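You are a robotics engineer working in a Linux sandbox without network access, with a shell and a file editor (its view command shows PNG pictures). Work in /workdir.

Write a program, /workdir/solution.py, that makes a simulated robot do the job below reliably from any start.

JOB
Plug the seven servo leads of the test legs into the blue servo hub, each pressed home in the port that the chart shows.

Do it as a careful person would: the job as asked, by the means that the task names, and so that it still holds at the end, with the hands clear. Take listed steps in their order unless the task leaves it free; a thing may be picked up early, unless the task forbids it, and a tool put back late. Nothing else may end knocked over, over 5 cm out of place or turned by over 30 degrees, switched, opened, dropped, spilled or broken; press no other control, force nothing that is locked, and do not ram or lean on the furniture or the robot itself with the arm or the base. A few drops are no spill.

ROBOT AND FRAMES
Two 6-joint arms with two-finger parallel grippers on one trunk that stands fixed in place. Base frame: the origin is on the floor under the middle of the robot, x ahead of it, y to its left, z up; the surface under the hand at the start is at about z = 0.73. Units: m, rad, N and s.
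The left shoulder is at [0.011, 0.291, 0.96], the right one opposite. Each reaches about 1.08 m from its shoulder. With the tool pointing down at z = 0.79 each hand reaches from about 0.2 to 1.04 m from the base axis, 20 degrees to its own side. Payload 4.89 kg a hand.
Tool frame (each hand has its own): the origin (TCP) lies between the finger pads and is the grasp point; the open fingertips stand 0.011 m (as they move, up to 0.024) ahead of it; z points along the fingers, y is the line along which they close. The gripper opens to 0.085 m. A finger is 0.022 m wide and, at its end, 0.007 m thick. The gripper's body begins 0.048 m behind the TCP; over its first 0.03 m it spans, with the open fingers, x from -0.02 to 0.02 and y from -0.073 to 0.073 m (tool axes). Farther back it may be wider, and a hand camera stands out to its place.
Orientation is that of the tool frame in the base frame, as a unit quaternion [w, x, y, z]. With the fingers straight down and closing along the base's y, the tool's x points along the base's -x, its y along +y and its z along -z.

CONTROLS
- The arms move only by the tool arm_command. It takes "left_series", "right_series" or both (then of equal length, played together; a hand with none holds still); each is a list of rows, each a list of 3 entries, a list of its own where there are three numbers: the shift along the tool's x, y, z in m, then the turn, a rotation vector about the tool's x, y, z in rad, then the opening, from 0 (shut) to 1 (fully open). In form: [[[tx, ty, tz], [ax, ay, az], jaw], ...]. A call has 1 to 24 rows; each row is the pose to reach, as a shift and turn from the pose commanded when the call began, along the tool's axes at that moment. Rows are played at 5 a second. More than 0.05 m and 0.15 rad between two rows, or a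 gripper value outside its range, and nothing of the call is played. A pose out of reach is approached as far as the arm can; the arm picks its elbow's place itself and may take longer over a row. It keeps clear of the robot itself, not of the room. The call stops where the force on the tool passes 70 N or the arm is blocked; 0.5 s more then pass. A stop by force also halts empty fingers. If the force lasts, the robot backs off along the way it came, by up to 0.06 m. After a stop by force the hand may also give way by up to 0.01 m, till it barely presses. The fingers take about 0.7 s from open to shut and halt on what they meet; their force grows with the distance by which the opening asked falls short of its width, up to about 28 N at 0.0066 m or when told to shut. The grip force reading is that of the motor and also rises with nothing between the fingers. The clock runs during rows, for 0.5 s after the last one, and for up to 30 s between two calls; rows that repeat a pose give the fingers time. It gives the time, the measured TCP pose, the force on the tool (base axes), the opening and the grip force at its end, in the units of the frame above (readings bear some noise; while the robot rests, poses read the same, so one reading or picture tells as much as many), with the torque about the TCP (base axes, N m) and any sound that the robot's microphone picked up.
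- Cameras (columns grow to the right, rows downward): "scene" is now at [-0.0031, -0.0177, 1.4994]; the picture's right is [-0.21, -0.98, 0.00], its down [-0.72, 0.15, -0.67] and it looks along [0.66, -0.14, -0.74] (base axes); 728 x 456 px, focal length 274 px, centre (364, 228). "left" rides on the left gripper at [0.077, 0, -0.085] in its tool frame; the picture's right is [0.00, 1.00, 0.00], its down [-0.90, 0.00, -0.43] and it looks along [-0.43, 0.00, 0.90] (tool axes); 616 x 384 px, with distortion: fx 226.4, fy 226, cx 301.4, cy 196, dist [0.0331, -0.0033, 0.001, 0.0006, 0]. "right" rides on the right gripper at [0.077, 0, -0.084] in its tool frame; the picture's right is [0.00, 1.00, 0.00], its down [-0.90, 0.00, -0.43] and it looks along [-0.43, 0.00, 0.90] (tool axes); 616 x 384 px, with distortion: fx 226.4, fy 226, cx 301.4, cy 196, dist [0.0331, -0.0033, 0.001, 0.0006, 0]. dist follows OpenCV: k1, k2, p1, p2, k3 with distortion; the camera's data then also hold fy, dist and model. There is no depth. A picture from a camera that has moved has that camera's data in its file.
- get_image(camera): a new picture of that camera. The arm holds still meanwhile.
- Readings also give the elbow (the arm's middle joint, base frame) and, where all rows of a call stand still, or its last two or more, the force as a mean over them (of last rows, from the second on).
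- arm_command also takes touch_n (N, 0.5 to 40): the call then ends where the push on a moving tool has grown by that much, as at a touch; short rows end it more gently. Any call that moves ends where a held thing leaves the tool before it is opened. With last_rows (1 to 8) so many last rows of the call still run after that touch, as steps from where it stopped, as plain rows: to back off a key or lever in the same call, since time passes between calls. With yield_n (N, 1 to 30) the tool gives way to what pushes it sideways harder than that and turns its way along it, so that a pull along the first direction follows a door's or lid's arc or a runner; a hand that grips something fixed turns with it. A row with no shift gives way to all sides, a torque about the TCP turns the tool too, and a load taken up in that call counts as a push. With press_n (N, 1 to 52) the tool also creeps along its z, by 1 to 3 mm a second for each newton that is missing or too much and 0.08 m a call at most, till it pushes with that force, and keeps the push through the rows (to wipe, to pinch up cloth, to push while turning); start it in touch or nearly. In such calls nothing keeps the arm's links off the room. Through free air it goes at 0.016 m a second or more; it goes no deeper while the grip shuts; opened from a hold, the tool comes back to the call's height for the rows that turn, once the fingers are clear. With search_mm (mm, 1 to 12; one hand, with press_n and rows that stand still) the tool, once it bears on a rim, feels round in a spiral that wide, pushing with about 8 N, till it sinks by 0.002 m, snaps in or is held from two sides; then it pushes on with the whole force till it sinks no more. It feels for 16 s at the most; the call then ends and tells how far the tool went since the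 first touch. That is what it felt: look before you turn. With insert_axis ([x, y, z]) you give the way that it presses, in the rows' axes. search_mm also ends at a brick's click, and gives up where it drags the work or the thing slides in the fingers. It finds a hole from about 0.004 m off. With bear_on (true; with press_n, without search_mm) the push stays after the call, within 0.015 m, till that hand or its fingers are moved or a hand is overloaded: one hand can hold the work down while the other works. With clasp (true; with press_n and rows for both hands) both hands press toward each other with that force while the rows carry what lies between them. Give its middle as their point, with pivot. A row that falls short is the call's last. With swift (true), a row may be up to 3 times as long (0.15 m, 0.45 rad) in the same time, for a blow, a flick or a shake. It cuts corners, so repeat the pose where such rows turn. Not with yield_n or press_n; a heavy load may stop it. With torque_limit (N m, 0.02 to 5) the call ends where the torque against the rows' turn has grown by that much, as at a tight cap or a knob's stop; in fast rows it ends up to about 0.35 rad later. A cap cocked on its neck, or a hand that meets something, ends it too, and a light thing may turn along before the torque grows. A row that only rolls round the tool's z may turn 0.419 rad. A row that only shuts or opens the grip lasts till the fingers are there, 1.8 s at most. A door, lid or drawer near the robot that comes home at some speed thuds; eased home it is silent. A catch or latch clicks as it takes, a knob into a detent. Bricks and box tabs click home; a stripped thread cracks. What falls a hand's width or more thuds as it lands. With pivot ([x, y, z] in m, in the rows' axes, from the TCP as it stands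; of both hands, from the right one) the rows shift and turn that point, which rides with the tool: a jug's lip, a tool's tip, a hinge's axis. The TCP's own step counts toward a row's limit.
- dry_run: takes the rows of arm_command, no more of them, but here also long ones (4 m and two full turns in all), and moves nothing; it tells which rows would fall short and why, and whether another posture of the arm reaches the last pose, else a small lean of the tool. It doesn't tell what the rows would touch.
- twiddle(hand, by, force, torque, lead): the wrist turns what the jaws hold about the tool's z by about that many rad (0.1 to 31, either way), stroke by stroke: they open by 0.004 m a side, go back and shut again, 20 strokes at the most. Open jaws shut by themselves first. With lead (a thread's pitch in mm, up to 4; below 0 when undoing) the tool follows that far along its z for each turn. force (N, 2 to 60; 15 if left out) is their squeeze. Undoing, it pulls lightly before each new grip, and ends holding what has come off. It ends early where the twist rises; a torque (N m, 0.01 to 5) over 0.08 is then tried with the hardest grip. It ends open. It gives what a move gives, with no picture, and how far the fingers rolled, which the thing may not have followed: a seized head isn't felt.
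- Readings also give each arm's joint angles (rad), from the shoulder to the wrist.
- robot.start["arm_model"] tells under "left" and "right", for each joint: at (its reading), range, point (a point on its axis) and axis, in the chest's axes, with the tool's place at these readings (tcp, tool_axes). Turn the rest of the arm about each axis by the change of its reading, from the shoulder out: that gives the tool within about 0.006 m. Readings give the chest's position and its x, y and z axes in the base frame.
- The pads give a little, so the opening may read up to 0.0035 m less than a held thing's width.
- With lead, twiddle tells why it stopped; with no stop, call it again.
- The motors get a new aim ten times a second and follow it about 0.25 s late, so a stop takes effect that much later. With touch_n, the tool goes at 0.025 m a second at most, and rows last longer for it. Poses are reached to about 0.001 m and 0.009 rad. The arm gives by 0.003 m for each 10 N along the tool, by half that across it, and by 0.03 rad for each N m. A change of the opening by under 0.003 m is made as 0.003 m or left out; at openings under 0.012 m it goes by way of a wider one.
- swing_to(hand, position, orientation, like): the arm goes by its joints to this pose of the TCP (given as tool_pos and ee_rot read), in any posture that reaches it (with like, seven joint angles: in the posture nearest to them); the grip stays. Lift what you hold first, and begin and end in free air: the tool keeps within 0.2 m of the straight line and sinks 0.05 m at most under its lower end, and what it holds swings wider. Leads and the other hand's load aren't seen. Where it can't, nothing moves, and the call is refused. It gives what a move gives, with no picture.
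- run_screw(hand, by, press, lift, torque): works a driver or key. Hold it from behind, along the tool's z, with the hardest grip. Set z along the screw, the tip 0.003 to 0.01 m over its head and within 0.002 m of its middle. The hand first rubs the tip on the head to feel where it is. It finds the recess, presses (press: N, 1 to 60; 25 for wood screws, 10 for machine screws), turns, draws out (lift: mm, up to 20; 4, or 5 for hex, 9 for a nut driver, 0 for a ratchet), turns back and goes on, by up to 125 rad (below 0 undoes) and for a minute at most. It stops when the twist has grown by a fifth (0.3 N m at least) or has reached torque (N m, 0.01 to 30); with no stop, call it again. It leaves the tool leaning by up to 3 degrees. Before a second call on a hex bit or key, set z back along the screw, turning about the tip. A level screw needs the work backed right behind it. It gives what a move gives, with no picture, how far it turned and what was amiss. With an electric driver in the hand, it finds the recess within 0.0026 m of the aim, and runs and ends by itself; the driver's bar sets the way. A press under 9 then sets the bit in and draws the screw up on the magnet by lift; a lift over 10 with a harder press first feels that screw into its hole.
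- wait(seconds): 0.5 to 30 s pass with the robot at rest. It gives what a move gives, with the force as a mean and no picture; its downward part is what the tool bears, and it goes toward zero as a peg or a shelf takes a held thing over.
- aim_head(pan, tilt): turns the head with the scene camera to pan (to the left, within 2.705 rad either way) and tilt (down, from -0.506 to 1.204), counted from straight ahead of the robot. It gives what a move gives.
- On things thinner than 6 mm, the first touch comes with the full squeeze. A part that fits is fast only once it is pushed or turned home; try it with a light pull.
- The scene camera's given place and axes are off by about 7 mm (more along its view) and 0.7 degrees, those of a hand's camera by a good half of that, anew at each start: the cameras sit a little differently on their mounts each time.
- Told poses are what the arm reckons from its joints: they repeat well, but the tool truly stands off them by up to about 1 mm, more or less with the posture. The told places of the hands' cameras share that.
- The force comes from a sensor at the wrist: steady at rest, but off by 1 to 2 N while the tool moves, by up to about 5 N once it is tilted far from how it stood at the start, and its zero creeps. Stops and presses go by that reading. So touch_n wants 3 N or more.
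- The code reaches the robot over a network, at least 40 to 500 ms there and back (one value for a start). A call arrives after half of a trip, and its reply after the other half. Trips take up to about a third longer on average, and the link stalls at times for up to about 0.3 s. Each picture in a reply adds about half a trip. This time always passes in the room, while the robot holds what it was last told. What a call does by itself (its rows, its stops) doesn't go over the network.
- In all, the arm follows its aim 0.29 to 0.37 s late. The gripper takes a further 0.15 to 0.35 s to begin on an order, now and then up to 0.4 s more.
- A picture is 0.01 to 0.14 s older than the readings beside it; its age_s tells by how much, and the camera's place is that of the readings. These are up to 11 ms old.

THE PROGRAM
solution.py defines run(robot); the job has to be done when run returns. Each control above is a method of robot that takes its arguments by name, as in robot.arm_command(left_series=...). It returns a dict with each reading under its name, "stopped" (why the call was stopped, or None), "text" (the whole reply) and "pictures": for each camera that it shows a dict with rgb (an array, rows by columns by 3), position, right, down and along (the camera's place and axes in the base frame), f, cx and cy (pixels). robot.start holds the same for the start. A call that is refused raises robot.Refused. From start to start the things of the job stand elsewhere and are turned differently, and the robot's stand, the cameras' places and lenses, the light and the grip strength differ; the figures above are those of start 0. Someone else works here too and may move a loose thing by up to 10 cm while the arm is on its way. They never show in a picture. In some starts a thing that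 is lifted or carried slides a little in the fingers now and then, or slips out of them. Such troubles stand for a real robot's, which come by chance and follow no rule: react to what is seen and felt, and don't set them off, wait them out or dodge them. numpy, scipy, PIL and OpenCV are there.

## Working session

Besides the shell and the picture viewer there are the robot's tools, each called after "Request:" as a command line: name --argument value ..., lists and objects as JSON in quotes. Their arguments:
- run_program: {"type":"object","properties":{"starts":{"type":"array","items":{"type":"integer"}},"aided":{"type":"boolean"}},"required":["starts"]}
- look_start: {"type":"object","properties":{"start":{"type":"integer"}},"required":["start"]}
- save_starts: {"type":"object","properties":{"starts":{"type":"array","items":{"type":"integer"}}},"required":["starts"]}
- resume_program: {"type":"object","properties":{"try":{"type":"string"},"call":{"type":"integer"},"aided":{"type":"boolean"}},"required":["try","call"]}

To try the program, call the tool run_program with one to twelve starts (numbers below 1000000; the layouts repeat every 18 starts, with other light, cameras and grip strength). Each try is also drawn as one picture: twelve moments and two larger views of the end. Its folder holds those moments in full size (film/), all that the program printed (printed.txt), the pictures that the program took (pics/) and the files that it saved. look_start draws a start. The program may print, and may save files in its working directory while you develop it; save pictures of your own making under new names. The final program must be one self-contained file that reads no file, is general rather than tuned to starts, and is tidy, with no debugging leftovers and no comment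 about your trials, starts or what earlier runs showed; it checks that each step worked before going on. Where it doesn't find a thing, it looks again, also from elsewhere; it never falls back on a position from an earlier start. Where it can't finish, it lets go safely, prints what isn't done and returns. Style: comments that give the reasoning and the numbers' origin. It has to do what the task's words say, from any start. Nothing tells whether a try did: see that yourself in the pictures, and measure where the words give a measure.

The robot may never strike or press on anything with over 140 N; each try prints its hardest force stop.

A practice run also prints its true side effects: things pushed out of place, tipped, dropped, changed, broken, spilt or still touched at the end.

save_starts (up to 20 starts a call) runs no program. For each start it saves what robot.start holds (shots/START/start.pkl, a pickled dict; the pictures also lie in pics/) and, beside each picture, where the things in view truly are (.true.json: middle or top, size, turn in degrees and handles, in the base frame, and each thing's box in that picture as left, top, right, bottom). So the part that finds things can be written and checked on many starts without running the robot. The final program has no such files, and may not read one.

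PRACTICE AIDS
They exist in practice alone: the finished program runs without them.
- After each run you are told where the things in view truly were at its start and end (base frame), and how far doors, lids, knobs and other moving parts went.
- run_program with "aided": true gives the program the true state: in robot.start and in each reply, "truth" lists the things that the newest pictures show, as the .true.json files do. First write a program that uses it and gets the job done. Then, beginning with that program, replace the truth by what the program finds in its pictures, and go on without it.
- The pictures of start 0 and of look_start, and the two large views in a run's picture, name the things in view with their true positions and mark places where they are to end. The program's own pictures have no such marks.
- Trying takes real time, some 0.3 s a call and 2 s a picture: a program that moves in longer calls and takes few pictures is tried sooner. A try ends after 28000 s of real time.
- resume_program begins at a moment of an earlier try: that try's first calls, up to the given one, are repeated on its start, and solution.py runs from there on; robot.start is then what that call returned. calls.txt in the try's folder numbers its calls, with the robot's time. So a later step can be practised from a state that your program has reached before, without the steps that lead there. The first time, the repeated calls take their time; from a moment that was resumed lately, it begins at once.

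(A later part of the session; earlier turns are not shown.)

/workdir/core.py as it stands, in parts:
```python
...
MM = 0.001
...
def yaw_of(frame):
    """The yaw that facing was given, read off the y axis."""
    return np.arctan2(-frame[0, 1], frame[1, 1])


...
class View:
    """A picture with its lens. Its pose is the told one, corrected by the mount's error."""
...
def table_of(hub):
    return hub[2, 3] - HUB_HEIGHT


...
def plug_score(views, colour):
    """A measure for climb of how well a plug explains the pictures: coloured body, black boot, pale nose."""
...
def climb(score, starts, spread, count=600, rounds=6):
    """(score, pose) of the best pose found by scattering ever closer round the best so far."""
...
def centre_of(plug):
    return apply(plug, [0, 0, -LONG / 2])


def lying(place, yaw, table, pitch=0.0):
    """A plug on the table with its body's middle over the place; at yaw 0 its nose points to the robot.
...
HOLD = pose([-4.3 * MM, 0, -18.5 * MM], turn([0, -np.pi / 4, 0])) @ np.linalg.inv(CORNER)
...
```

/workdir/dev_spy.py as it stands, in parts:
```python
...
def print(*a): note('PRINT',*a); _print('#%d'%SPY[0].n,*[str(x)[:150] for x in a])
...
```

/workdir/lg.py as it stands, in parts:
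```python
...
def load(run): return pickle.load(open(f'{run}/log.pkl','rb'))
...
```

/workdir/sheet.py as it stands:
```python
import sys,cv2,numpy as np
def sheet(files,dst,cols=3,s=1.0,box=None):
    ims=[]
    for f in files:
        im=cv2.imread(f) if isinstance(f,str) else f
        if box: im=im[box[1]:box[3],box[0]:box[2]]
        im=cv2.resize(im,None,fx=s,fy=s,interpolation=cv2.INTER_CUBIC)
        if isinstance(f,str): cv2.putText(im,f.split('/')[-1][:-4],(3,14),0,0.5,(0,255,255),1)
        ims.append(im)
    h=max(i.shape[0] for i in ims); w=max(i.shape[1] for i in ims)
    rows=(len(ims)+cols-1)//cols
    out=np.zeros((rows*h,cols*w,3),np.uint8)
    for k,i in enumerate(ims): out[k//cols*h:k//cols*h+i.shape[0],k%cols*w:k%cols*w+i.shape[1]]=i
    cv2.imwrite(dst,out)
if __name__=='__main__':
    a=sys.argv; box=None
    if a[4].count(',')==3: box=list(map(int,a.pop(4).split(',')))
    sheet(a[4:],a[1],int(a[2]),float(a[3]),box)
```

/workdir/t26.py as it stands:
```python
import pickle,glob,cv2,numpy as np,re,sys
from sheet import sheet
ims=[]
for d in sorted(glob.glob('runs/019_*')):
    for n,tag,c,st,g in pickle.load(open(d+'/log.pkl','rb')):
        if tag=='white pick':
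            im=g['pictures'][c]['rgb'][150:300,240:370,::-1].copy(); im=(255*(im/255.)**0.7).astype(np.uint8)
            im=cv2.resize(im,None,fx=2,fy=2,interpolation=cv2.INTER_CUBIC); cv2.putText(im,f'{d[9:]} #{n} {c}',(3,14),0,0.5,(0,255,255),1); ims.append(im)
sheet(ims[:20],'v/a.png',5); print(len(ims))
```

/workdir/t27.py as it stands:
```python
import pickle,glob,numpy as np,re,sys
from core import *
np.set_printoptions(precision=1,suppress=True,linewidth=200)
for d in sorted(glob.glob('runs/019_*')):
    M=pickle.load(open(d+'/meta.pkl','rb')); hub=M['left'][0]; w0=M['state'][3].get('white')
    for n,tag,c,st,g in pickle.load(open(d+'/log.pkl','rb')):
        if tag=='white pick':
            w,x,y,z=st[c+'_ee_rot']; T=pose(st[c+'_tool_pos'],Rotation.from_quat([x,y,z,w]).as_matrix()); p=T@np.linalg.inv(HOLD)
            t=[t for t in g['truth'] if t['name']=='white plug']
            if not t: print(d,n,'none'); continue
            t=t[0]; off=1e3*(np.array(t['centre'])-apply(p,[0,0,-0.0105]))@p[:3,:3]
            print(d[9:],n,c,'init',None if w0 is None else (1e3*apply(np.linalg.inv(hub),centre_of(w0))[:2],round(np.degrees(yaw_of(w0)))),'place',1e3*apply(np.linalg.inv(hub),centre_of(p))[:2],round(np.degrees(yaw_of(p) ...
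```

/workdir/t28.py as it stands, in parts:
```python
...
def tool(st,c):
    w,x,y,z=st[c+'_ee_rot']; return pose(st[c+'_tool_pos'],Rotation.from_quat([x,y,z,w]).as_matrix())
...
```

```bash
cd /workdir; sed -i 's/016_\*/019_*/' t27.py t26.py; python3 t27.py; python3 t26.py
```

```text
start10 121 right init (array([87.4, 72.7]), -85) place [68.6 85.6] -88 off [-1.9  0.8 -0.6] tilt 90 F [1.2, 1.6, 2.1]
start11 67 right init (array([75.9,  2.4]), -93) place [75.6  1.8] -94 off [-0.9  1.2  0.8] tilt 90 F [1.7, -1.2, 1.1]
start12 91 right init (array([77.3, 22.4]), -82) place [ 53.7 -54.9] -61 off [ 2.   0.1 -7.7] tilt 74 F [-0.5, 0.8, 0.6]
start12 93 right init (array([77.3, 22.4]), -82) place [ 56.3 -63. ] -47 off [  1.2   1.9 -17.4] tilt 75 F [-1.1, 0.3, 0.6]
start12 95 right init (array([77.3, 22.4]), -82) place [ 68.  -76.3] -62 off [  4.7   9.2 -32.5] tilt 61 F [-0.5, 0.3, 0.4]
start12 117 right init (array([77.3, 22.4]), -82) place [  96.4 -124.9] -9 off [ 1.4 -1.   5.3] tilt 76 F [-0.1, -0.2, 0.8]
start12 119 right init (array([77.3, 22.4]), -82) place [  89.9 -126.9] -9 off [ 1.4 -1.6  2.5] tilt 78 F [-0.2, -0.5, 0.8]
start12 121 right init (array([77.3, 22.4]), -82) place [  85.6 -129.2] -9 off [ 0.3 -1.3  2.3] tilt 78 F [-0.3, -1.0, 1.1]
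start12 202 right init (array([77.3, 22.4]), -82) place [ 102.  -134.4] -2 off [ 0.5 -1.6  2.8] tilt 75 F [0.3, -1.0, 3.5]
start12 204 right init (array([77.3, 22.4]), -82) place [  98. -137.] -2 off [ 0.5 -2.1  2.8] tilt 75 F [0.3, 0.2, 3.8]
start12 206 right init (array([77.3, 22.4]), -82) place [  94.2 -139.8] -2 off [ 0.5 -1.3  3. ] tilt 75 F [0.7, 0.9, 4.7]
start12 261 right init (array([77.3, 22.4]), -82) place [  95.4 -134.4] -12 off [2.3 1.3 0.6] tilt 74 F [0.0, -0.8, 2.5]
start14 67 right init (array([62.4, 15.2]), -90) place [66.  14.9] -90 off [-1.9 -0.4  1.2] tilt 90 F [1.0, 1.0, 1.8]
start15 73 right init (array([58.7, 24.5]), -95) place [64.  24.9] -87 off [-1.9 -0.3  0.4] tilt 90 F [-3.1, 0.5, -0.7]
start17 69 right init (array([56.4, 61.8]), -85) place [63.7 66.7] -86 off [-1.  -0.9 -1.2] tilt 90 F [0.1, 0.0, -0.7]
start3 67 right init (array([93.1, 55.9]), -84) place [93.3 56.3] -100 off [-1.4  0.9 -2.4] tilt 90 F [-1.2, -0.6, -1.2]
start3 69 right init (array([93.1, 55.9]), -84) place [94.6 53.1] -100 off [-1.4  0.8 -4.2] tilt 90 F [-2.2, -0.1, -1.8]
start3 71 right init (array([93.1, 55.9]), -84) place [93.8 50.6] -99 off [-1.1  0.5 -3.7] tilt 90 F [-4.2, 4.8, -2.1]
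start3 139 right init (array([93.1, 55.9]), -84) place [64.3 25.1] -78 off [ 1.7 -1.8  3.2] tilt 69 F [-5.0, 0.3, 2.0]
start3 141 right init (array([93.1, 55.9]), -84) place [61.4 29.2] -78 off [ 2.1 -1.9  3.1] tilt 72 F [-1.3, -0.7, -0.9]
start3 143 right init (array([93.1, 55.9]), -84) place [59.  32.7] -78 off [ 2.9 -1.7  2.6] tilt 72 F [-1.9, -0.9, -1.2]
start3 315 right init (array([93.1, 55.9]), -84) place [ 73.4 -83. ] -39 off [8.7 2.2 2.1] tilt 46 F [-2.4, 0.6, 0.1]
start3 317 right init (array([93.1, 55.9]), -84) place [ 66.1 -79.6] -39 off [10.2  2.8 -4.1] tilt 45 F [-1.9, 0.2, 0.4]
start6 68 right init (array([81.6, 39. ]), -93) place [79.5 41.1] -94 off [-0.7  0.  -3.2] tilt 90 F [-2.9, 0.8, 0.4]
start6 70 right init (array([81.6, 39. ]), -93) place [81.5 37.7] -94 off [-0.2  1.4 -7.8] tilt 90 F [-3.1, 1.4, -0.4]
start6 72 right init (array([81.6, 39. ]), -93) place [82.2 28.7] -95 off [-0.   0.8 -8.8] tilt 90 F [-5.1, 1.8, 1.5]
start6 105 right init (array([81.6, 39. ]), -93) place [81.2 38.9] -90 off [ 2.4 -1.9  1.9] tilt 80 F [-3.5, -0.3, 0.2]
start6 191 left init (array([81.6, 39. ]), -93) place [ 61.1 108.8] 17 off [-0.5  1.8  0.1] tilt 86 F [-0.6, 0.6, 0.3]
start8 65 right init (array([71.8, -5.2]), -93) place [72.  -5.3] -94 off [-2.2 -0.   1.1] tilt 90 F [-0.8, 1.1, -0.3]
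start9 67 right init (array([55.9, 44.3]), -87) place [64.2 45.5] -88 off [-2.1 -0.5 -0.3] tilt 90 F [0.2, -0.4, 1.0]
30
```

View /workdir/v/a.png

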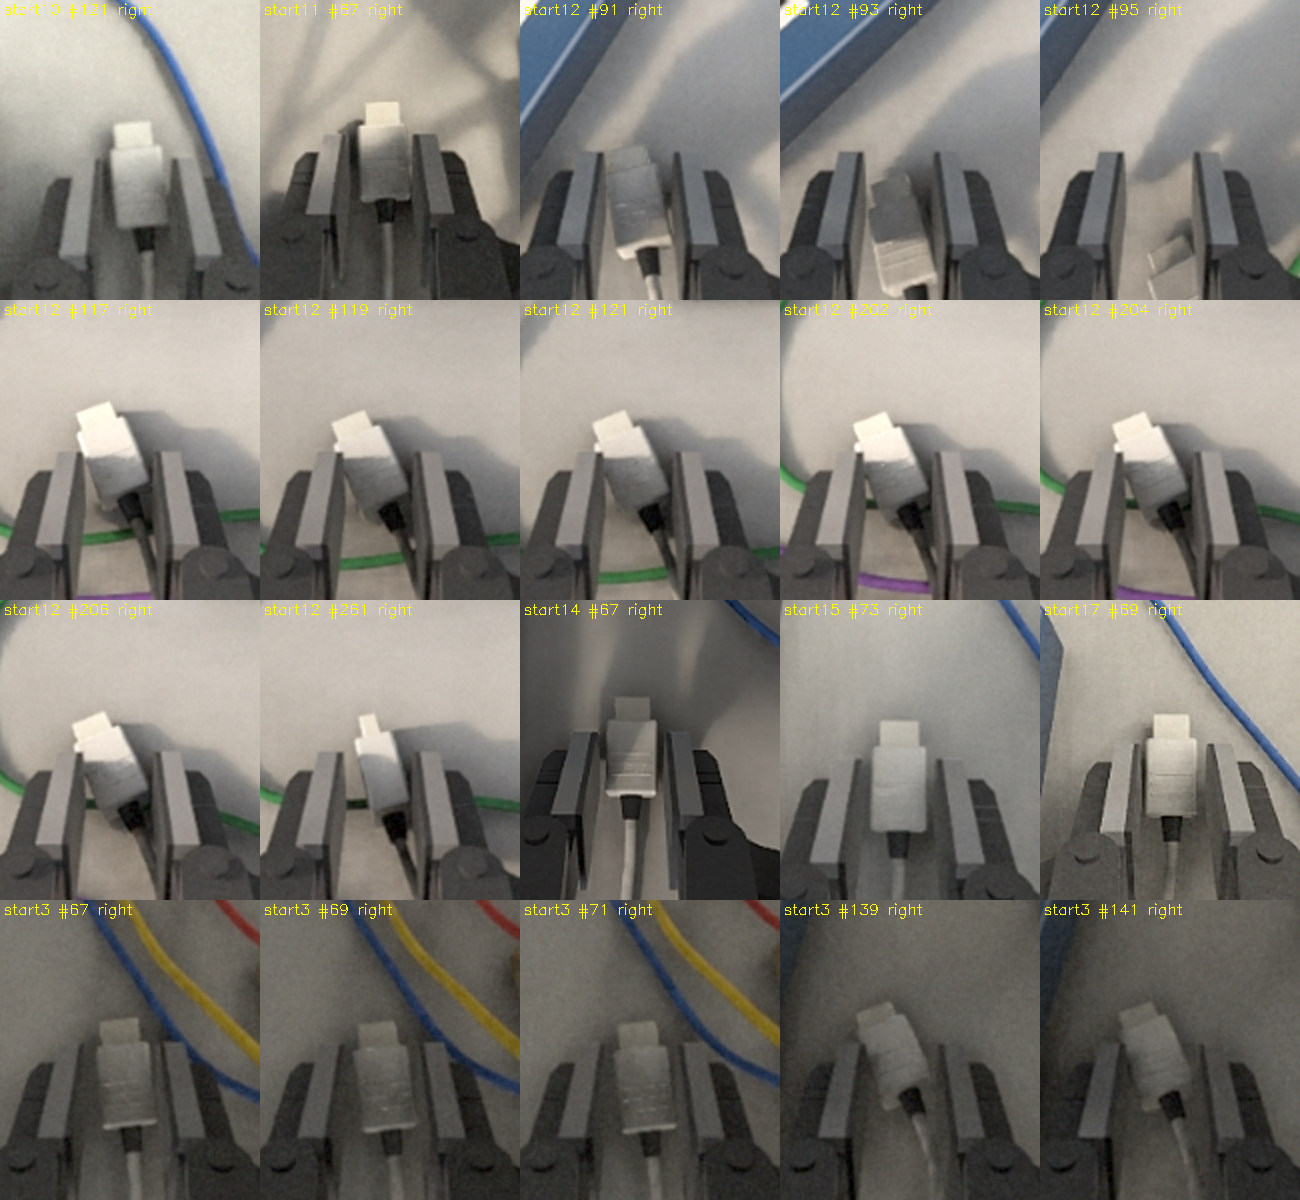

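```bash
cd /workdir; for d in runs/019*; do echo $d rise $(grep " rise " $d/detail.txt | awk '{printf "%s ", $3}') touch $(grep " touch " $d/detail.txt | awk '{printf "%s/%s ", $3,$5}'); done; awk -F'[# ]' '$2>243 && $2<272' runs/019_start8/detail.txt | cut -c1-160; awk -F'[# ]' '$2>256 && $2<282' runs/019_start17/detail.txt | grep -v fit | cut -c1-160
```

```text
runs/019_start10 rise 0.3 -0.4 0.4 0.1 0.1 0.8 0.5 touch -0.6/0.6 0.5/0.0 -0.6/-1.2 0.0/-0.3 -0.2/-0.1 -0.2/0.3 0.0/0.2
runs/019_start11 rise 0.4 -0.2 0.3 -0.2 0.5 -0.0 0.1 touch -0.7/-0.4 0.9/1.9 0.0/-0.1 0.2/0.4 -0.3/-1.4 -0.1/-2.0 0.0/-1.9
runs/019_start12 rise 0.5 1.1 0.3 0.1 0.1 -0.0 touch -1.7/5.0 -2.2/0.2 -2.6/6.4 -10.4/-8.4 0.3/0.0 -0.0/0.4 0.6/-0.8 -0.2/-0.6 -0.1/-0.5 0.7/0.4
runs/019_start14 rise 0.1 -0.2 0.1 0.3 0.1 -0.6 0.6 touch -0.5/0.8 0.1/-1.9 0.2/-0.2 -0.4/-0.3 -0.6/-0.4 -0.0/-0.2 -0.0/0.4
runs/019_start15 rise 0.1 -0.1 0.2 0.3 -0.0 -0.3 0.3 touch -0.7/0.2 -0.0/-0.5 -0.3/-0.3 -0.4/-0.5 0.3/-0.1 0.4/0.2 0.4/-0.1
runs/019_start17 rise 0.5 -0.1 -0.7 0.4 0.3 -0.3 1.5 0.1 touch -0.4/-0.2 0.4/0.3 1.0/0.3 0.2/0.6 -0.2/-0.9 0.9/-1.3 0.0/-0.5 0.5/-0.4
runs/019_start3 rise 0.4 0.1 0.0 0.6 -0.5 touch 0.5/-6.6 -2.5/1.5 -12.4/-8.4 0.7/-0.0 0.1/-0.2 -0.3/-0.2 -0.3/0.1 0.4/-0.8
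runs/019_start6 rise -0.3 0.2 -0.1 0.5 0.1 0.2 0.7 touch 1.8/-9.8 -1.6/2.3 -1.7/-6.3 -0.4/2.7 0.3/0.6 0.7/0.7 0.4/1.0 -0.1/-0.5 0.1/-0.6 -0.4/-1.4
runs/019_start8 rise -0.4 0.4 0.5 0.0 -0.5 0.7 1.5 0.2 touch -0.1/0.3 -0.4/0.1 -0.3/-0.2 -0.4/-0.2 0.5/-0.5 -0.3/0.3 -0.6/-0.3 0.5/-0.3
runs/019_start9 rise -0.1 0.5 -0.3 -0.1 0.0 0.5 0.3 touch -0.1/1.0 0.4/1.2 0.1/-0.2 -0.0/0.2 0.2/1.1 0.0/0.5 0.7/0.1
#246   fit regard 0.43
#246 blue regard [-0.3602 -0.7395 -0.3055] c [0.5418 0.1356 0.8047] yaw 101 tilt 0 up 0.00 truth [0.543, 0.135, 0.804] yaw 91.0 tilt 1
#248   bear [-13.5  -0.1   7.5] [-0.2  0.3  5.5]
#248 touch -0.6 slide -0.3
#251   bear [-0.7 -0.5  6. ] [-0.2 -0.1  5.9]
#252   bear [-0.7 -0.5  5.9] [-3.1  1.4 14.1]
#253 heard snap stop None
#253   bear [-0.8  0.3 -0.4] [-0.4  0.2  8.9]
#254   bear [-0.9  0.2 -0.6] [-1.   1.  16.6]
#255   bear [-0.9  0.3 -0.6] [-1.9  1.4 22.9]
#256   bear [-0.8  0.2 -0.5] [0.5 0.1 3.4]
#257   fit regard 0.31
#257 blue regard [-0.3602 -0.7787  1.0655] c [0.5548 0.1348 0.7721] yaw 255 tilt 0 up -0.00 truth [0.556, 0.134, 0.77] yaw 91.0 tilt 0
#257 rise 1.5
#257 PRINT blue plug: it stands proud; drawing it out again
#258 heard pop stop None
#260   fit regard 0.41
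#260 blue regard [-0.3602 -1.0214  0.7766] c [0.5414 0.1353 0.8036] yaw -15 tilt 0 up -0.00 truth [0.543, 0.134, 0.802] yaw 91.0 tilt 0
#262   bear [-14.1  -0.1   8.6] [-3.1  0.8  7.7]
#262 touch 0.5 slide -0.3
#265   bear [-0.6 -0.5  7.4] [-2.   0.3  5.7]
#266   bear [-0.8 -0.   5.5] [-0.3  0.1 10.1]
#267 heard snap stop None
#267   bear [-1.1  0.   0.4] [-2.9  1.3  9.4]
#268   bear [-1.1  0.   0.3] [-1.1  1.6 16.2]
#269   bear [-0.9 -0.3  0.2] [-1.3 -0.4 22.1]
#270   bear [-0.7  0.1  0.6] [0.8 0.7 3.6]
#271   fit regard 0.32
#271 blue regard [-0.3602 -0.8611  0.8743] c [0.5549 0.1345 0.772 ] yaw -43 tilt 1 up -0.01 truth [0.556, 0.134, 0.77] yaw 91.0 tilt 1
#271 rise 0.2
#257   bear [-13.7  -0.5   8.2] [-0.5  0.2  4.7]
#257 touch 0.0 slide -0.5
#260   bear [-1.2 -0.2  7.1] [-4.2  1.   4.4]
#261   bear [-1.3 -0.1  6.5] [-4.8  1.6 13.2]
#262 heard snap stop None
#262   bear [-1.2  0.1  0.2] [-1.1  0.7  7.9]
#263   bear [-1.3  0.1  0.1] [-2.1  1.9 14.7]
#264   bear [-1.2  0.2 -0.1] [-2.6 -0.2 21.2]
#265   bear [-1.1  0.3  0.2] [-0.3  0.4  3.3]
#266 blue regard [ 0.7286 -0.5244  1.8749] c [0.6038 0.0852 0.772 ] yaw 253 tilt 0 up -0.01 truth [0.606, 0.084, 0.77] yaw 90.0 tilt 1
#266 rise 1.5
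#266 PRINT blue plug: it stands proud; drawing it out again
#267 heard pop stop None
#269 blue regard [ 0.7286 -0.7305  0.9346] c [0.5913 0.0848 0.8022] yaw 220 tilt 0 up -0.00 truth [0.593, 0.084, 0.802] yaw 90.0 tilt 0
#271   bear [-13.9   0.2   8.6] [0.3 1.  4.7]
#271 touch 0.5 slide -0.4
#274   bear [-0.9 -0.   7.7] [-1.   0.5  4.5]
#275   bear [-1.1 -0.3  5.7] [-3.5  1.  10.3]
#276 heard snap stop None
#276   bear [-1.2  0.   0.5] [-1.   0.5  8.5]
#277   bear [-1.2  0.   0.4] [-2.7  1.2 15.6]
#278   bear [-1.2  0.1  0.4] [-2.7 -0.9 21.9]
#279   bear [-1.1 -0.   0.4] [-0.8  0.4  3.5]
#280 blue regard [ 0.7286 -0.8109  1.1607] c [0.6039 0.0849 0.7711] yaw -62 tilt 0 up -0.01 truth [0.606, 0.084, 0.77] yaw 90.0 tilt 1
#280 rise 0.1
```

```bash
cd /workdir; cat > t32.py <<'E'
from t28 import *
import sys
rows=[]
for d in sorted(glob.glob('runs/01[69]_*')):
    M=pickle.load(open(d+'/meta.pkl','rb')); k=0
    for n,tag,c,st,g in pickle.load(open(d+'/log.pkl','rb')):
        if tag.endswith(' pick'):
            col=tag.split()[0]; hub,mount=M[c]; p=tool(st,c)@np.linalg.inv(HOLD); v=View(g['pictures'][c],mount)
            t=[t for t in g['truth'] if t['name']==col+' plug']
            if not t: continue
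            t=t[0]; k+=1
            if col!='white' and t['tilt']>87 and k%5: continue
            out=[]
            for pitch in (-8,0,8,16,24,32):
                starts=[lying(centre_of(p)+p[:3,2]*z*MM,yaw_of(p),table_of(hub),np.radians(pitch)) for z in range(-16,9,4)]
                s,q=climb(plug_score([v],col),starts,[0,6*MM,4*MM,.3,0,0],300,3)
                s,q=climb(plug_score([v],col),lying(centre_of(q),yaw_of(q),table_of(hub),np.radians(pitch)),[0,1.5*MM,1.5*MM,.1,0,0],200,5)
                out.append(s)
            print(d[5:],n,col,'pitch',90-t['tilt'],'z',round(t['centre'][2]*1e3-730),' '.join('%.2f'%s for s in out),'->',(-8,0,8,16,24,32)[np.argmax(out)])
E
python3 t32.py
```

```text
016_start0 68 white pitch 1 z 6 0.64 0.66 0.55 0.46 0.38 0.35 -> 0
016_start0 172 yellow pitch 0 z 5 0.90 0.90 0.82 0.71 0.60 0.55 -> -8
016_start11 67 white pitch 0 z 5 0.52 0.48 0.40 0.36 0.33 0.34 -> -8
016_start11 87 white pitch 0 z 5 0.51 0.48 0.39 0.33 0.31 0.30 -> -8
016_start11 121 white pitch 15 z 8 0.33 0.34 0.38 0.35 0.31 0.31 -> 8
016_start11 349 purple pitch 0 z 5 0.86 0.86 0.76 0.66 0.56 0.49 -> -8
016_start2 68 white pitch 0 z 5 0.73 0.74 0.62 0.50 0.45 0.41 -> 0
016_start2 172 yellow pitch 0 z 5 0.90 0.91 0.84 0.74 0.64 0.57 -> 0
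016_start3 68 white pitch 0 z 5 0.72 0.74 0.61 0.45 0.37 0.37 -> 0
016_start3 172 yellow pitch 0 z 5 0.88 0.89 0.81 0.68 0.57 0.51 -> 0
016_start3 332 red pitch 17 z 8 0.73 0.75 0.77 0.79 0.74 0.60 -> 16
016_start4 69 white pitch 0 z 5 0.72 0.73 0.56 0.48 0.41 0.32 -> 0
016_start4 173 yellow pitch 0 z 5 0.91 0.90 0.81 0.67 0.59 0.54 -> -8
016_start6 68 white pitch 0 z 5 0.70 0.73 0.61 0.50 0.40 0.31 -> 0
016_start6 174 yellow pitch 0 z 5 0.88 0.87 0.80 0.70 0.58 0.51 -> -8
016_start8 65 white pitch 0 z 5 0.66 0.66 0.52 0.43 0.40 0.40 -> 0
016_start8 169 yellow pitch 0 z 5 0.88 0.87 0.79 0.67 0.57 0.52 -> -8
016_start9 67 white pitch 8 z 7 0.59 0.62 0.57 0.44 0.37 0.30 -> 0
016_start9 173 white pitch -17 z 10 0.50 0.50 0.47 0.41 0.41 0.37 -> 0
019_start10 121 white pitch 0 z 5 0.69 0.70 0.59 0.50 0.43 0.40 -> 0
019_start10 238 yellow pitch 0 z 5 0.89 0.91 0.83 0.73 0.62 0.54 -> 0
019_start11 67 white pitch 0 z 5 0.59 0.56 0.44 0.40 0.38 0.37 -> -8
019_start11 191 yellow pitch 0 z 5 0.84 0.83 0.75 0.63 0.55 0.48 -> -8
019_start12 91 white pitch 16 z 9 0.45 0.43 0.42 0.41 0.38 0.35 -> -8
019_start12 93 white pitch 15 z 9 0.56 0.58 0.27 0.28 0.29 0.26 -> 0
019_start12 95 white pitch 29 z 12 0.26 0.27 0.23 0.26 0.27 0.26 -> 24
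019_start12 117 white pitch 14 z 8 0.34 0.48 0.51 0.53 0.43 0.31 -> 16
019_start12 119 white pitch 12 z 8 0.47 0.53 0.54 0.50 0.39 0.28 -> 8
019_start12 121 white pitch 12 z 7 0.47 0.51 0.52 0.47 0.37 0.27 -> 8
019_start12 202 white pitch 15 z 8 0.46 0.51 0.54 0.55 0.42 0.31 -> 16
019_start12 204 white pitch 15 z 8 0.45 0.50 0.52 0.55 0.43 0.31 -> 16
019_start12 206 white pitch 15 z 8 0.46 0.51 0.54 0.56 0.43 0.29 -> 16
019_start12 261 white pitch 16 z 10 0.42 0.43 0.42 0.39 0.34 0.28 -> 0
019_start12 429 red pitch 0 z 5 0.89 0.89 0.83 0.70 0.58 0.51 -> 0
019_start14 67 white pitch 0 z 5 0.59 0.60 0.48 0.39 0.35 0.35 -> 0
019_start14 185 yellow pitch 0 z 5 0.88 0.89 0.81 0.72 0.63 0.56 -> 0
019_start15 73 white pitch 0 z 5 0.74 0.77 0.66 0.53 0.44 0.39 -> 0
019_start15 191 yellow pitch 0 z 5 0.91 0.92 0.84 0.73 0.63 0.55 -> 0
019_start17 69 white pitch 0 z 5 0.71 0.76 0.64 0.51 0.42 0.37 -> 0
019_start17 185 yellow pitch 0 z 5 0.89 0.87 0.79 0.67 0.56 0.50 -> -8
019_start3 67 white pitch 0 z 5 0.67 0.69 0.56 0.40 0.34 0.37 -> 0
019_start3 69 white pitch 0 z 5 0.71 0.74 0.62 0.44 0.37 0.34 -> 0
019_start3 71 white pitch 0 z 5 0.67 0.69 0.56 0.39 0.37 0.36 -> 0
019_start3 139 white pitch 21 z 9 0.56 0.57 0.51 0.57 0.57 0.49 -> 0
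019_start3 141 white pitch 18 z 8 0.56 0.58 0.54 0.60 0.57 0.48 -> 16
019_start3 143 white pitch 18 z 9 0.57 0.58 0.56 0.61 0.60 0.50 -> 16
019_start3 315 white pitch 44 z 16 0.32 0.34 0.31 0.25 0.25 0.21 -> 0
019_start3 317 white pitch 45 z 17 0.34 0.34 0.34 0.30 0.29 0.29 -> 0
019_start3 361 purple pitch 0 z 5 0.78 0.79 0.72 0.63 0.54 0.48 -> 0
019_start6 68 white pitch 0 z 5 0.74 0.76 0.62 0.47 0.36 0.34 -> 0
019_start6 70 white pitch 0 z 5 0.59 0.65 0.51 0.42 0.35 0.28 -> 0
019_start6 72 white pitch 0 z 5 0.63 0.66 0.57 0.43 0.33 0.35 -> 0
019_start6 105 white pitch 10 z 8 0.61 0.65 0.63 0.54 0.44 0.33 -> 0
019_start6 191 white pitch 4 z 6 0.51 0.55 0.52 0.43 0.42 0.35 -> 0
019_start6 338 red pitch 0 z 5 0.89 0.89 0.81 0.67 0.61 0.53 -> -8
019_start8 65 white pitch 0 z 5 0.70 0.71 0.58 0.47 0.41 0.40 -> 0
019_start8 183 yellow pitch 0 z 5 0.88 0.87 0.80 0.70 0.59 0.52 -> -8
019_start9 67 white pitch 0 z 5 0.73 0.75 0.62 0.51 0.43 0.40 -> 0
019_start9 191 yellow pitch 0 z 5 0.89 0.90 0.82 0.70 0.60 0.54 -> 0
```

```bash
cd /workdir; awk '$1+0>=262 && $1+0<=280' runs/019_start12/calls.txt | cut -c1-330; awk -F'[# ]' '$2>255 && $2<282' runs/019_start12/detail.txt | cut -c1-200; python3 - <<'E'
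import pickle,numpy as np
s=pickle.load(open('shots/0/start.pkl','rb'))
for j in s['arm_model']['right']['joints'] if 'joints' in s['arm_model']['right'] else [s['arm_model']['right']]: print(j)
E
```

```text
262 436.8 s arm_command
263 438.0 s arm_command
264 439.4 s arm_command
265 440.4 s arm_command
266 441.7 s arm_command
267 444.7 s arm_command
268 445.7 s arm_command
269 446.7 s arm_command
270 446.8 s dry_run
271 447.7 s arm_command
272 448.7 s arm_command
273 449.7 s arm_command
274 450.7 s arm_command
275 450.8 s dry_run
276 451.8 s arm_command
277 451.9 s dry_run
278 454.9 s arm_command
279 455.0 s get_image
280 456.6 s arm_command
#257 PRINT white laid out from c [ 0.7049 -0.1223  0.7393] yaw 93 tilt 72 up 0.95 to c [ 0.7009 -0.1342  0.7362] yaw 78 tilt 90 right
#261   fit pick 0.43
#264 PRINT white plug: the fingers shut to 11.2 mm
#267 PRINT right hand: a pose is out of reach
#268 PRINT right hand: a pose is out of reach
#269 PRINT right hand: a pose is out of reach
#270 dry right hand would fall short: row 1 (row 1: joint 3 at its end (1 is at the shoulder); short by 0.019 m and 0.0 rad; another posture of the arm reaches the last 
#271 PRINT white plug: a pose is out of reach
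#272 PRINT right hand: a pose is out of reach
#273 PRINT right hand: a pose is out of reach
#274 PRINT right hand: a pose is out of reach
#275 dry right hand would fall short: row 1 (row 1: joint 3 at its end (1 is at the shoulder); short by 0.007 m and 0.0 rad; another posture of the arm reaches the last 
#276 PRINT green plug: a pose is out of reach
#281 find_lying green 0.78 c [ 0.576  -0.1542  0.7364] yaw 80 tilt 90 up 1.00
#281 green located c [ 0.576  -0.1542  0.7364] yaw 80 tilt 90 up 1.00 truth [0.576, -0.153, 0.735] yaw 79.0 tilt 90
{'at': [-0.39602, 0.18535, 0.0, 1.7654, 1.95163, 1.57062, -0.39567], 'range': [[-2.96706, 2.96706], [-1.65806, 1.95477], [0.0, 0.0], [0.03491, 2.86234], [-1.15192, 4.76475], [-2.96706, 2.96706], [-3.05433, 3.05433]], 'point': [[0.06, -0.42, 0.0], [0.1132, -0.2927, 0.0], [0.1132, -0.2927, 0.0], [0.1349, -0.4437, 0.4177], [0.4708, -0.5842, 0.2723], [0.5198, -0.467, 0.2723], [0.6122, -0.5056, 0.1724]], 'axis': [[0.0, 0.0, 1.0], [0.3857, 0.9226, 0.0], [0.0, 0.0, 0.0], [0.3857, 0.9226, 0.0], [-0.3857, -0.9226, 0.0], [-0.9226, 0.3857, -0.0008], [0.0009, -0.0001, -1.0]], 'slides': [False, False, False, False, False, False, False], 'tcp': [0.6123, -0.5056, 0.0304], 'tool_axes': [[-1.0, 0.0003, -0.0009], [0.0003, 1.0, -0.0001], [0.0009, -0.0001, -1.0]]}
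```

```bash
cd /workdir && ls && wc -l src/*.py && cat mk.sh && cat src/a_base.py src/b_hub.py
```

```text
cam0.py
core.py
crop.py
dev_aided.py
dev_spy.py
dev_x.py
lg.py
lib0.py
mk.sh
o1.txt
o2.txt
pics
runs
sheet.py
shots
solution.py
src
src_v1
src_v2
start0
t1.py
t10.py
t11.py
t2.py
t20.py
t21.py
t22.py
t23.py
t24.py
t25.py
t26.py
t27.py
t28.py
t29.py
t3.py
t30.py
t31.py
t32.py
t4.py
t5.py
t6.py
t7.py
t8.py
t9.py
t_hub.py
v
x1.py
x2.py
  181 src/a_base.py
  104 src/b_hub.py
  240 src/c_plug.py
   65 src/d_chart.py
  146 src/e_arm.py
  629 src/f_job.py
 1365 total
cd /workdir; cat src/a_base.py src/b_hub.py src/c_plug.py src/d_chart.py src/e_arm.py src/f_job.py > core.py; cat core.py "$@" > solution.py; python3 -c "import solution" && wc -l solution.py
"""Plug the seven servo leads into the hub ports that the chart shows.

Each hand's camera is first calibrated on the hub's sockets, and the chart is read. Every plug is
then found by fitting its shape to two pictures, taken in a leaning grip, stood upright over its
socket and pushed until it snaps in. A last look checks that all seven stand home.
"""
from itertools import islice, product

import cv2
import numpy as np
from scipy.optimize import least_squares
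from scipy.spatial.transform import Rotation

MM = 0.001
UP = np.array([0.0, 0.0, 1.0])

# From the robot's description.
TABLE_Z = 0.73
FULL_OPEN = 85 * MM

# Sizes of the parts. Where the parts stand is always taken from the pictures.
HUB_HEIGHT = 30 * MM
HUB_FRONT, HUB_BACK, HUB_HALF = 36 * MM, 22 * MM, 108 * MM      # its top, from the middle socket
PITCH = 28 * MM                                                 # from socket to socket
FRAME, HOLE = (16 * MM, 21 * MM), (7 * MM, 13 * MM)             # a socket: white frame, black hole
DIGIT_AHEAD = 25.5 * MM                                         # from a socket to its numeral
THICK, WIDE, LONG = 11 * MM, 15 * MM, 22 * MM                   # a plug's body
NOSE, BOOT = 8 * MM, 7 * MM                                     # its pale nose and its black boot
PLATE = (110 * MM, 168 * MM, 12 * MM)                           # the wooden plate under the legs
TILE, TILE_PITCH = (51.5 * MM, 39 * MM), 48.4 * MM              # the chart's numeral tiles
SWATCH_BELOW, SWATCH_HEIGHT = 51.5 * MM, 72 * MM                # a swatch: under its tile, over the table
CHART_LEAN = np.radians(30)
NUMERAL_SCALE = 2.15                                            # the chart's numerals against the hub's

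# The parts' colours in white light.
COLOURS = {"red": (189, 57, 54), "orange": (174, 90, 36), "yellow": (147, 123, 27), "green": (66, 153, 81),
           "blue": (48, 84, 165), "purple": (99, 63, 138), "white": (200, 200, 200)}
TINTS = dict(COLOURS, wood=(150, 125, 85))

# Scores of a plug's fit. Clutter can match a plug's outline by about a third, a half-hidden or
# white plug by about half, and a coloured plug in plain view by three quarters or more.
POOR_FIT, FAIR_FIT, SURE_FIT = 0.35, 0.45, 0.75


# ---------------------------------------------------------------- geometry

def turn(vector):
    return Rotation.from_rotvec(np.asarray(vector, float)).as_matrix()


def rotvec(matrix):
    return Rotation.from_matrix(matrix).as_rotvec()


def pose(position, rotation=None):
    out = np.eye(4)
    out[:3, 3] = position
    if rotation is not None:
        out[:3, :3] = rotation
    return out


def apply(frame, points):
    return np.asarray(points, float) @ frame[:3, :3].T + frame[:3, 3]


def shifted(frame, offset):
    return pose(frame[:3, 3] + offset, frame[:3, :3])


def nudged(frame, step):
    """The frame after a shift (step[:3]) and a turn (step[3:]) in its own axes."""
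    return frame @ pose(step[:3], turn(step[3:6]))


def facing(yaw, lean):
    """Axes with z straight down, then swung away from the robot by lean, then yawed."""
    return turn([0, 0, yaw]) @ turn([0, -lean, 0]) @ np.diag([-1.0, 1.0, -1.0])


def yaw_of(frame):
    """The yaw that facing was given, read off the y axis."""
    return np.arctan2(-frame[0, 1], frame[1, 1])


def between(a, b, share):
    swing = turn(share * rotvec(a[:3, :3].T @ b[:3, :3]))
    return pose(a[:3, 3] + share * (b[:3, 3] - a[:3, 3]), a[:3, :3] @ swing)


def gap(a, b):
    """Distance and angle between two poses."""
    return (np.linalg.norm(a[:3, 3] - b[:3, 3]),
            np.linalg.norm(rotvec(a[:3, :3].T @ b[:3, :3])))


# ---------------------------------------------------------------- pictures

class View:
    """A picture with its lens. Its pose is the told one, corrected by the mount's error."""

    def __init__(self, picture, mount):
        self.rgb = np.ascontiguousarray(picture["rgb"]).astype(np.float32)
        # The bare table fills most of the picture above the fingers: it sets the white balance.
        table = np.median(self.rgb[:220:3, ::3].reshape(-1, 3), 0) + 1
        self.rgb *= table.mean() / table
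        self.memo = {}
        axes = np.array([picture["right"], picture["down"], picture["along"]], float).T
        self.told = pose(picture["position"], Rotation.from_matrix(axes).as_matrix())
        self.mount = mount
        self.focal = np.array([picture["f"], picture.get("fy", picture["f"])], float)
        self.centre = np.array([picture["cx"], picture["cy"]], float)
        self.dist = np.array(picture.get("dist", np.zeros(5)), float)

    @property
    def pose(self):
        return nudged(self.told, self.mount)

    def project(self, points, camera=None):
        camera = self.pose if camera is None else camera
        local = (np.asarray(points, float) - camera[:3, 3]) @ camera[:3, :3]
        depth = np.maximum(local[..., 2], MM)
        # Far outside the picture the lens polynomial folds back; the clip keeps such points out.
        x, y = np.clip(local[..., 0] / depth, -2, 2), np.clip(local[..., 1] / depth, -2, 2)
        k1, k2, p1, p2, k3 = self.dist
        r = x * x + y * y
        gain = 1 + r * (k1 + r * (k2 + r * k3))
        return np.stack([x * gain + 2 * p1 * x * y + p2 * (r + 2 * x * x),
                         y * gain + p1 * (r + 2 * y * y) + 2 * p2 * x * y], -1) * self.focal + self.centre

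    def rays(self, pixels):
        matrix = np.array([[self.focal[0], 0, self.centre[0]], [0, self.focal[1], self.centre[1]], [0, 0, 1]])
        flat = cv2.undistortPoints(np.asarray(pixels, float).reshape(-1, 1, 2), matrix, self.dist).reshape(-1, 2)
        return np.c_[flat, np.ones(len(flat))] @ self.pose[:3, :3].T

    def sample(self, pixels, image=None, how=cv2.INTER_CUBIC):
        pixels = np.asarray(pixels, np.float32)
        image = self.rgb if image is None else image
        return cv2.remap(image, pixels[..., 0], pixels[..., 1], how, borderMode=cv2.BORDER_REPLICATE)

    def inside(self, pixels, margin=2):
        rows, columns = self.rgb.shape[:2]
        return ((pixels[..., 0] >= margin) & (pixels[..., 0] < columns - margin)
                & (pixels[..., 1] >= margin) & (pixels[..., 1] < rows - margin))

    def flatten(self, frame, half_x, half_y, step):
        """The frame's xy plane as a map (rows along x, columns along y), and the map's points."""
        x, y = grid(half_x, half_y, step)
        points = apply(frame, np.stack([x, y, 0 * x], -1))
        return self.sample(self.project(points)), points


def grid(half_x, half_y, step):
    rows, columns = int(round(half_x / step)), int(round(half_y / step))
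    return np.meshgrid(np.arange(-rows, rows + 1) * step, np.arange(-columns, columns + 1) * step, indexing="ij")


def grey(rgb):
    return rgb.mean(-1).astype(np.float32)


def soft_box(x, y, half_x, half_y, step):
    """A rectangle on a grid, with edges that fade over one grid step."""
    return np.clip((half_x - abs(x)) / step + 0.5, 0, 1) * np.clip((half_y - abs(y)) / step + 0.5, 0, 1)


def vertex(before, peak, after):
    """Where the parabola through three neighbouring samples peaks, in samples from the middle one."""
    return 0.5 * (before - after) / np.minimum(before - 2 * peak + after, -1e-9)


def match(image, pattern, floor):
    """Normalised correlation; floor is the contrast under which a patch counts as blank."""
    pattern = (pattern - pattern.mean()).astype(np.float32)
    image = (image - image.mean()).astype(np.float32)
    ones = np.ones_like(pattern) / pattern.size
    mean = cv2.matchTemplate(image, ones, cv2.TM_CCORR)
    variance = np.maximum(cv2.matchTemplate(image * image, ones, cv2.TM_CCORR) - mean * mean, 0)
    return (cv2.matchTemplate(image, pattern, cv2.TM_CCORR)
            / (pattern.size * pattern.std() * np.sqrt(variance + floor * floor)))


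# ---------------------------------------------------------------- the hub
# Hub frame: origin in the middle socket's mouth, x away from the numerals, y along the row, z up.

def port_places(hub):
    """The sockets' mouths from left to right."""
    return apply(hub, [[0, (3 - k) * PITCH, 0] for k in range(7)])


def table_of(hub):
    return hub[2, 3] - HUB_HEIGHT


def buried(hub, points):
    """Whether any of the points lies within the hub or under the table."""
    x, y, z = apply(np.linalg.inv(hub), points).T
    return (z < np.where((-HUB_FRONT < x) & (x < HUB_BACK) & (abs(y) < HUB_HALF), 0, -HUB_HEIGHT)).any()


def port_pattern(x, y, step):
    return soft_box(x, y, FRAME[0] / 2, FRAME[1] / 2, step) - soft_box(x, y, HOLE[0] / 2, HOLE[1] / 2, step)


def find_hub(view):
    """(score, pose) of the best match of the hub's top anywhere on the table."""
    step = 2 * MM
    flat, points = view.flatten(pose([0.6, 0, TABLE_Z + HUB_HEIGHT]), 0.4, 0.6, step)
    flat = np.sqrt(np.maximum(grey(flat), 0))
    x, y = grid(HUB_FRONT + 2 * MM, HUB_HALF + 6 * MM, step / 2)
    pattern = 0.6 * (1 - soft_box(x + (HUB_FRONT - HUB_BACK) / 2, y, (HUB_FRONT + HUB_BACK) / 2, HUB_HALF, step))
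    for k in range(-3, 4):
        pattern += port_pattern(x, y - k * PITCH, step)
        pattern += 0.5 * soft_box(x + DIGIT_AHEAD, y - k * PITCH, 9 * MM, 6 * MM, step)
    pattern = cv2.GaussianBlur(pattern.astype(np.float32), (0, 0), 1.5)[::2, ::2]
    middle = (np.array(flat.shape[::-1]) - 1) / 2
    best = (-1.0, None)
    for degrees in np.arange(-30, 30.1, 1.5):
        spin = cv2.getRotationMatrix2D(tuple(middle), -degrees, 1)
        fit = match(cv2.warpAffine(flat, spin, flat.shape[::-1]), pattern, 0.3)
        _, score, _, corner = cv2.minMaxLoc(fit)
        if score > best[0]:
            column, row = np.array(corner) + (np.array(pattern.shape[::-1]) - 1) / 2 - middle
            axes = turn([0, 0, np.radians(degrees)])
            best = (score, pose(points.mean((0, 1)) + axes @ [row * step, column * step, 0], axes))
    return best


def socket_fit(view, mouth, reach, step):
    """How well an empty socket matches at each shift from this mouth, and whether all of that is in view."""
    half_x, half_y = FRAME[0] / 2 + 2.5 * MM, FRAME[1] / 2 + 2.5 * MM
    pattern = port_pattern(*grid(half_x, half_y, step), step).astype(np.float32)
    flat, points = view.flatten(mouth, half_x + reach, half_y + reach, step)
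    return (match(grey(flat), cv2.GaussianBlur(pattern, (0, 0), 0.5 * MM / step), 4),
            view.inside(view.project(points[::20, ::20])).all())


def vacant(views, hub, index):
    """Whether a view shows the socket empty. A pale plug, shaded in the middle, mimics that up to 0.7."""
    mouth = pose(port_places(hub)[index], hub[:3, :3])
    return any(socket_fit(view, mouth, 2 * MM, 0.5 * MM)[0].max() > 0.8 for view in views)


def see_ports(view, hub, reach):
    """{index: pixel} of the empty sockets that show clearly within reach of where they are expected."""
    step, seen = 0.25 * MM, {}
    for index, place in enumerate(port_places(hub)):
        mouth = pose(place, hub[:3, :3])
        fit, in_view = socket_fit(view, mouth, reach, step)
        row, column = np.unravel_index(np.argmax(fit), fit.shape)
        if fit[row, column] > 0.85 and in_view and 0 < row < fit.shape[0] - 1 and 0 < column < fit.shape[1] - 1:
            x = row + vertex(*fit[row - 1:row + 2, column]) - (fit.shape[0] - 1) / 2
            y = column + vertex(*fit[row, column - 1:column + 2]) - (fit.shape[1] - 1) / 2
            seen[index] = view.project(apply(mouth, [x * step, y * step, 0]))
    return seen


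def calibrate(views, hub):
    """Fit the hub's pose and the camera mount's error (in place) to the sockets in these views.

    Gives the hub, the number of sockets used and their typical miss in pixels.
    """
    mount = views[0].mount
    for reach in (9 * MM, 3 * MM, 2 * MM):
        seen = [(view, see_ports(view, hub, reach)) for view in views]
        seen = [(view, list(ports), np.array(list(ports.values()))) for view, ports in seen if ports]
        if not seen:
            return hub, 0, np.inf

        def moved(x):
            return nudged(hub, np.r_[x[:3], 0, 0, x[3]])

        def misses(x):
            places = port_places(moved(x))
            return np.concatenate([(view.project(places[which], nudged(view.told, x[4:])) - pixels).ravel()
                                   for view, which, pixels in seen])

        def cost(x):
            # Weighed as 0.4 px for a socket against the mount's stated 4 mm and 0.5 degrees.
            return np.r_[misses(x) / 0.4, x[4:7] / (4 * MM), x[7:] / 0.01]

        x = least_squares(cost, np.r_[np.zeros(4), mount], loss="soft_l1", x_scale=MM).x
        count, miss = sum(len(which) for _, which, _ in seen), np.median(abs(misses(x)))
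        hub, mount[:] = moved(x), x[4:]
    return hub, count, miss
```

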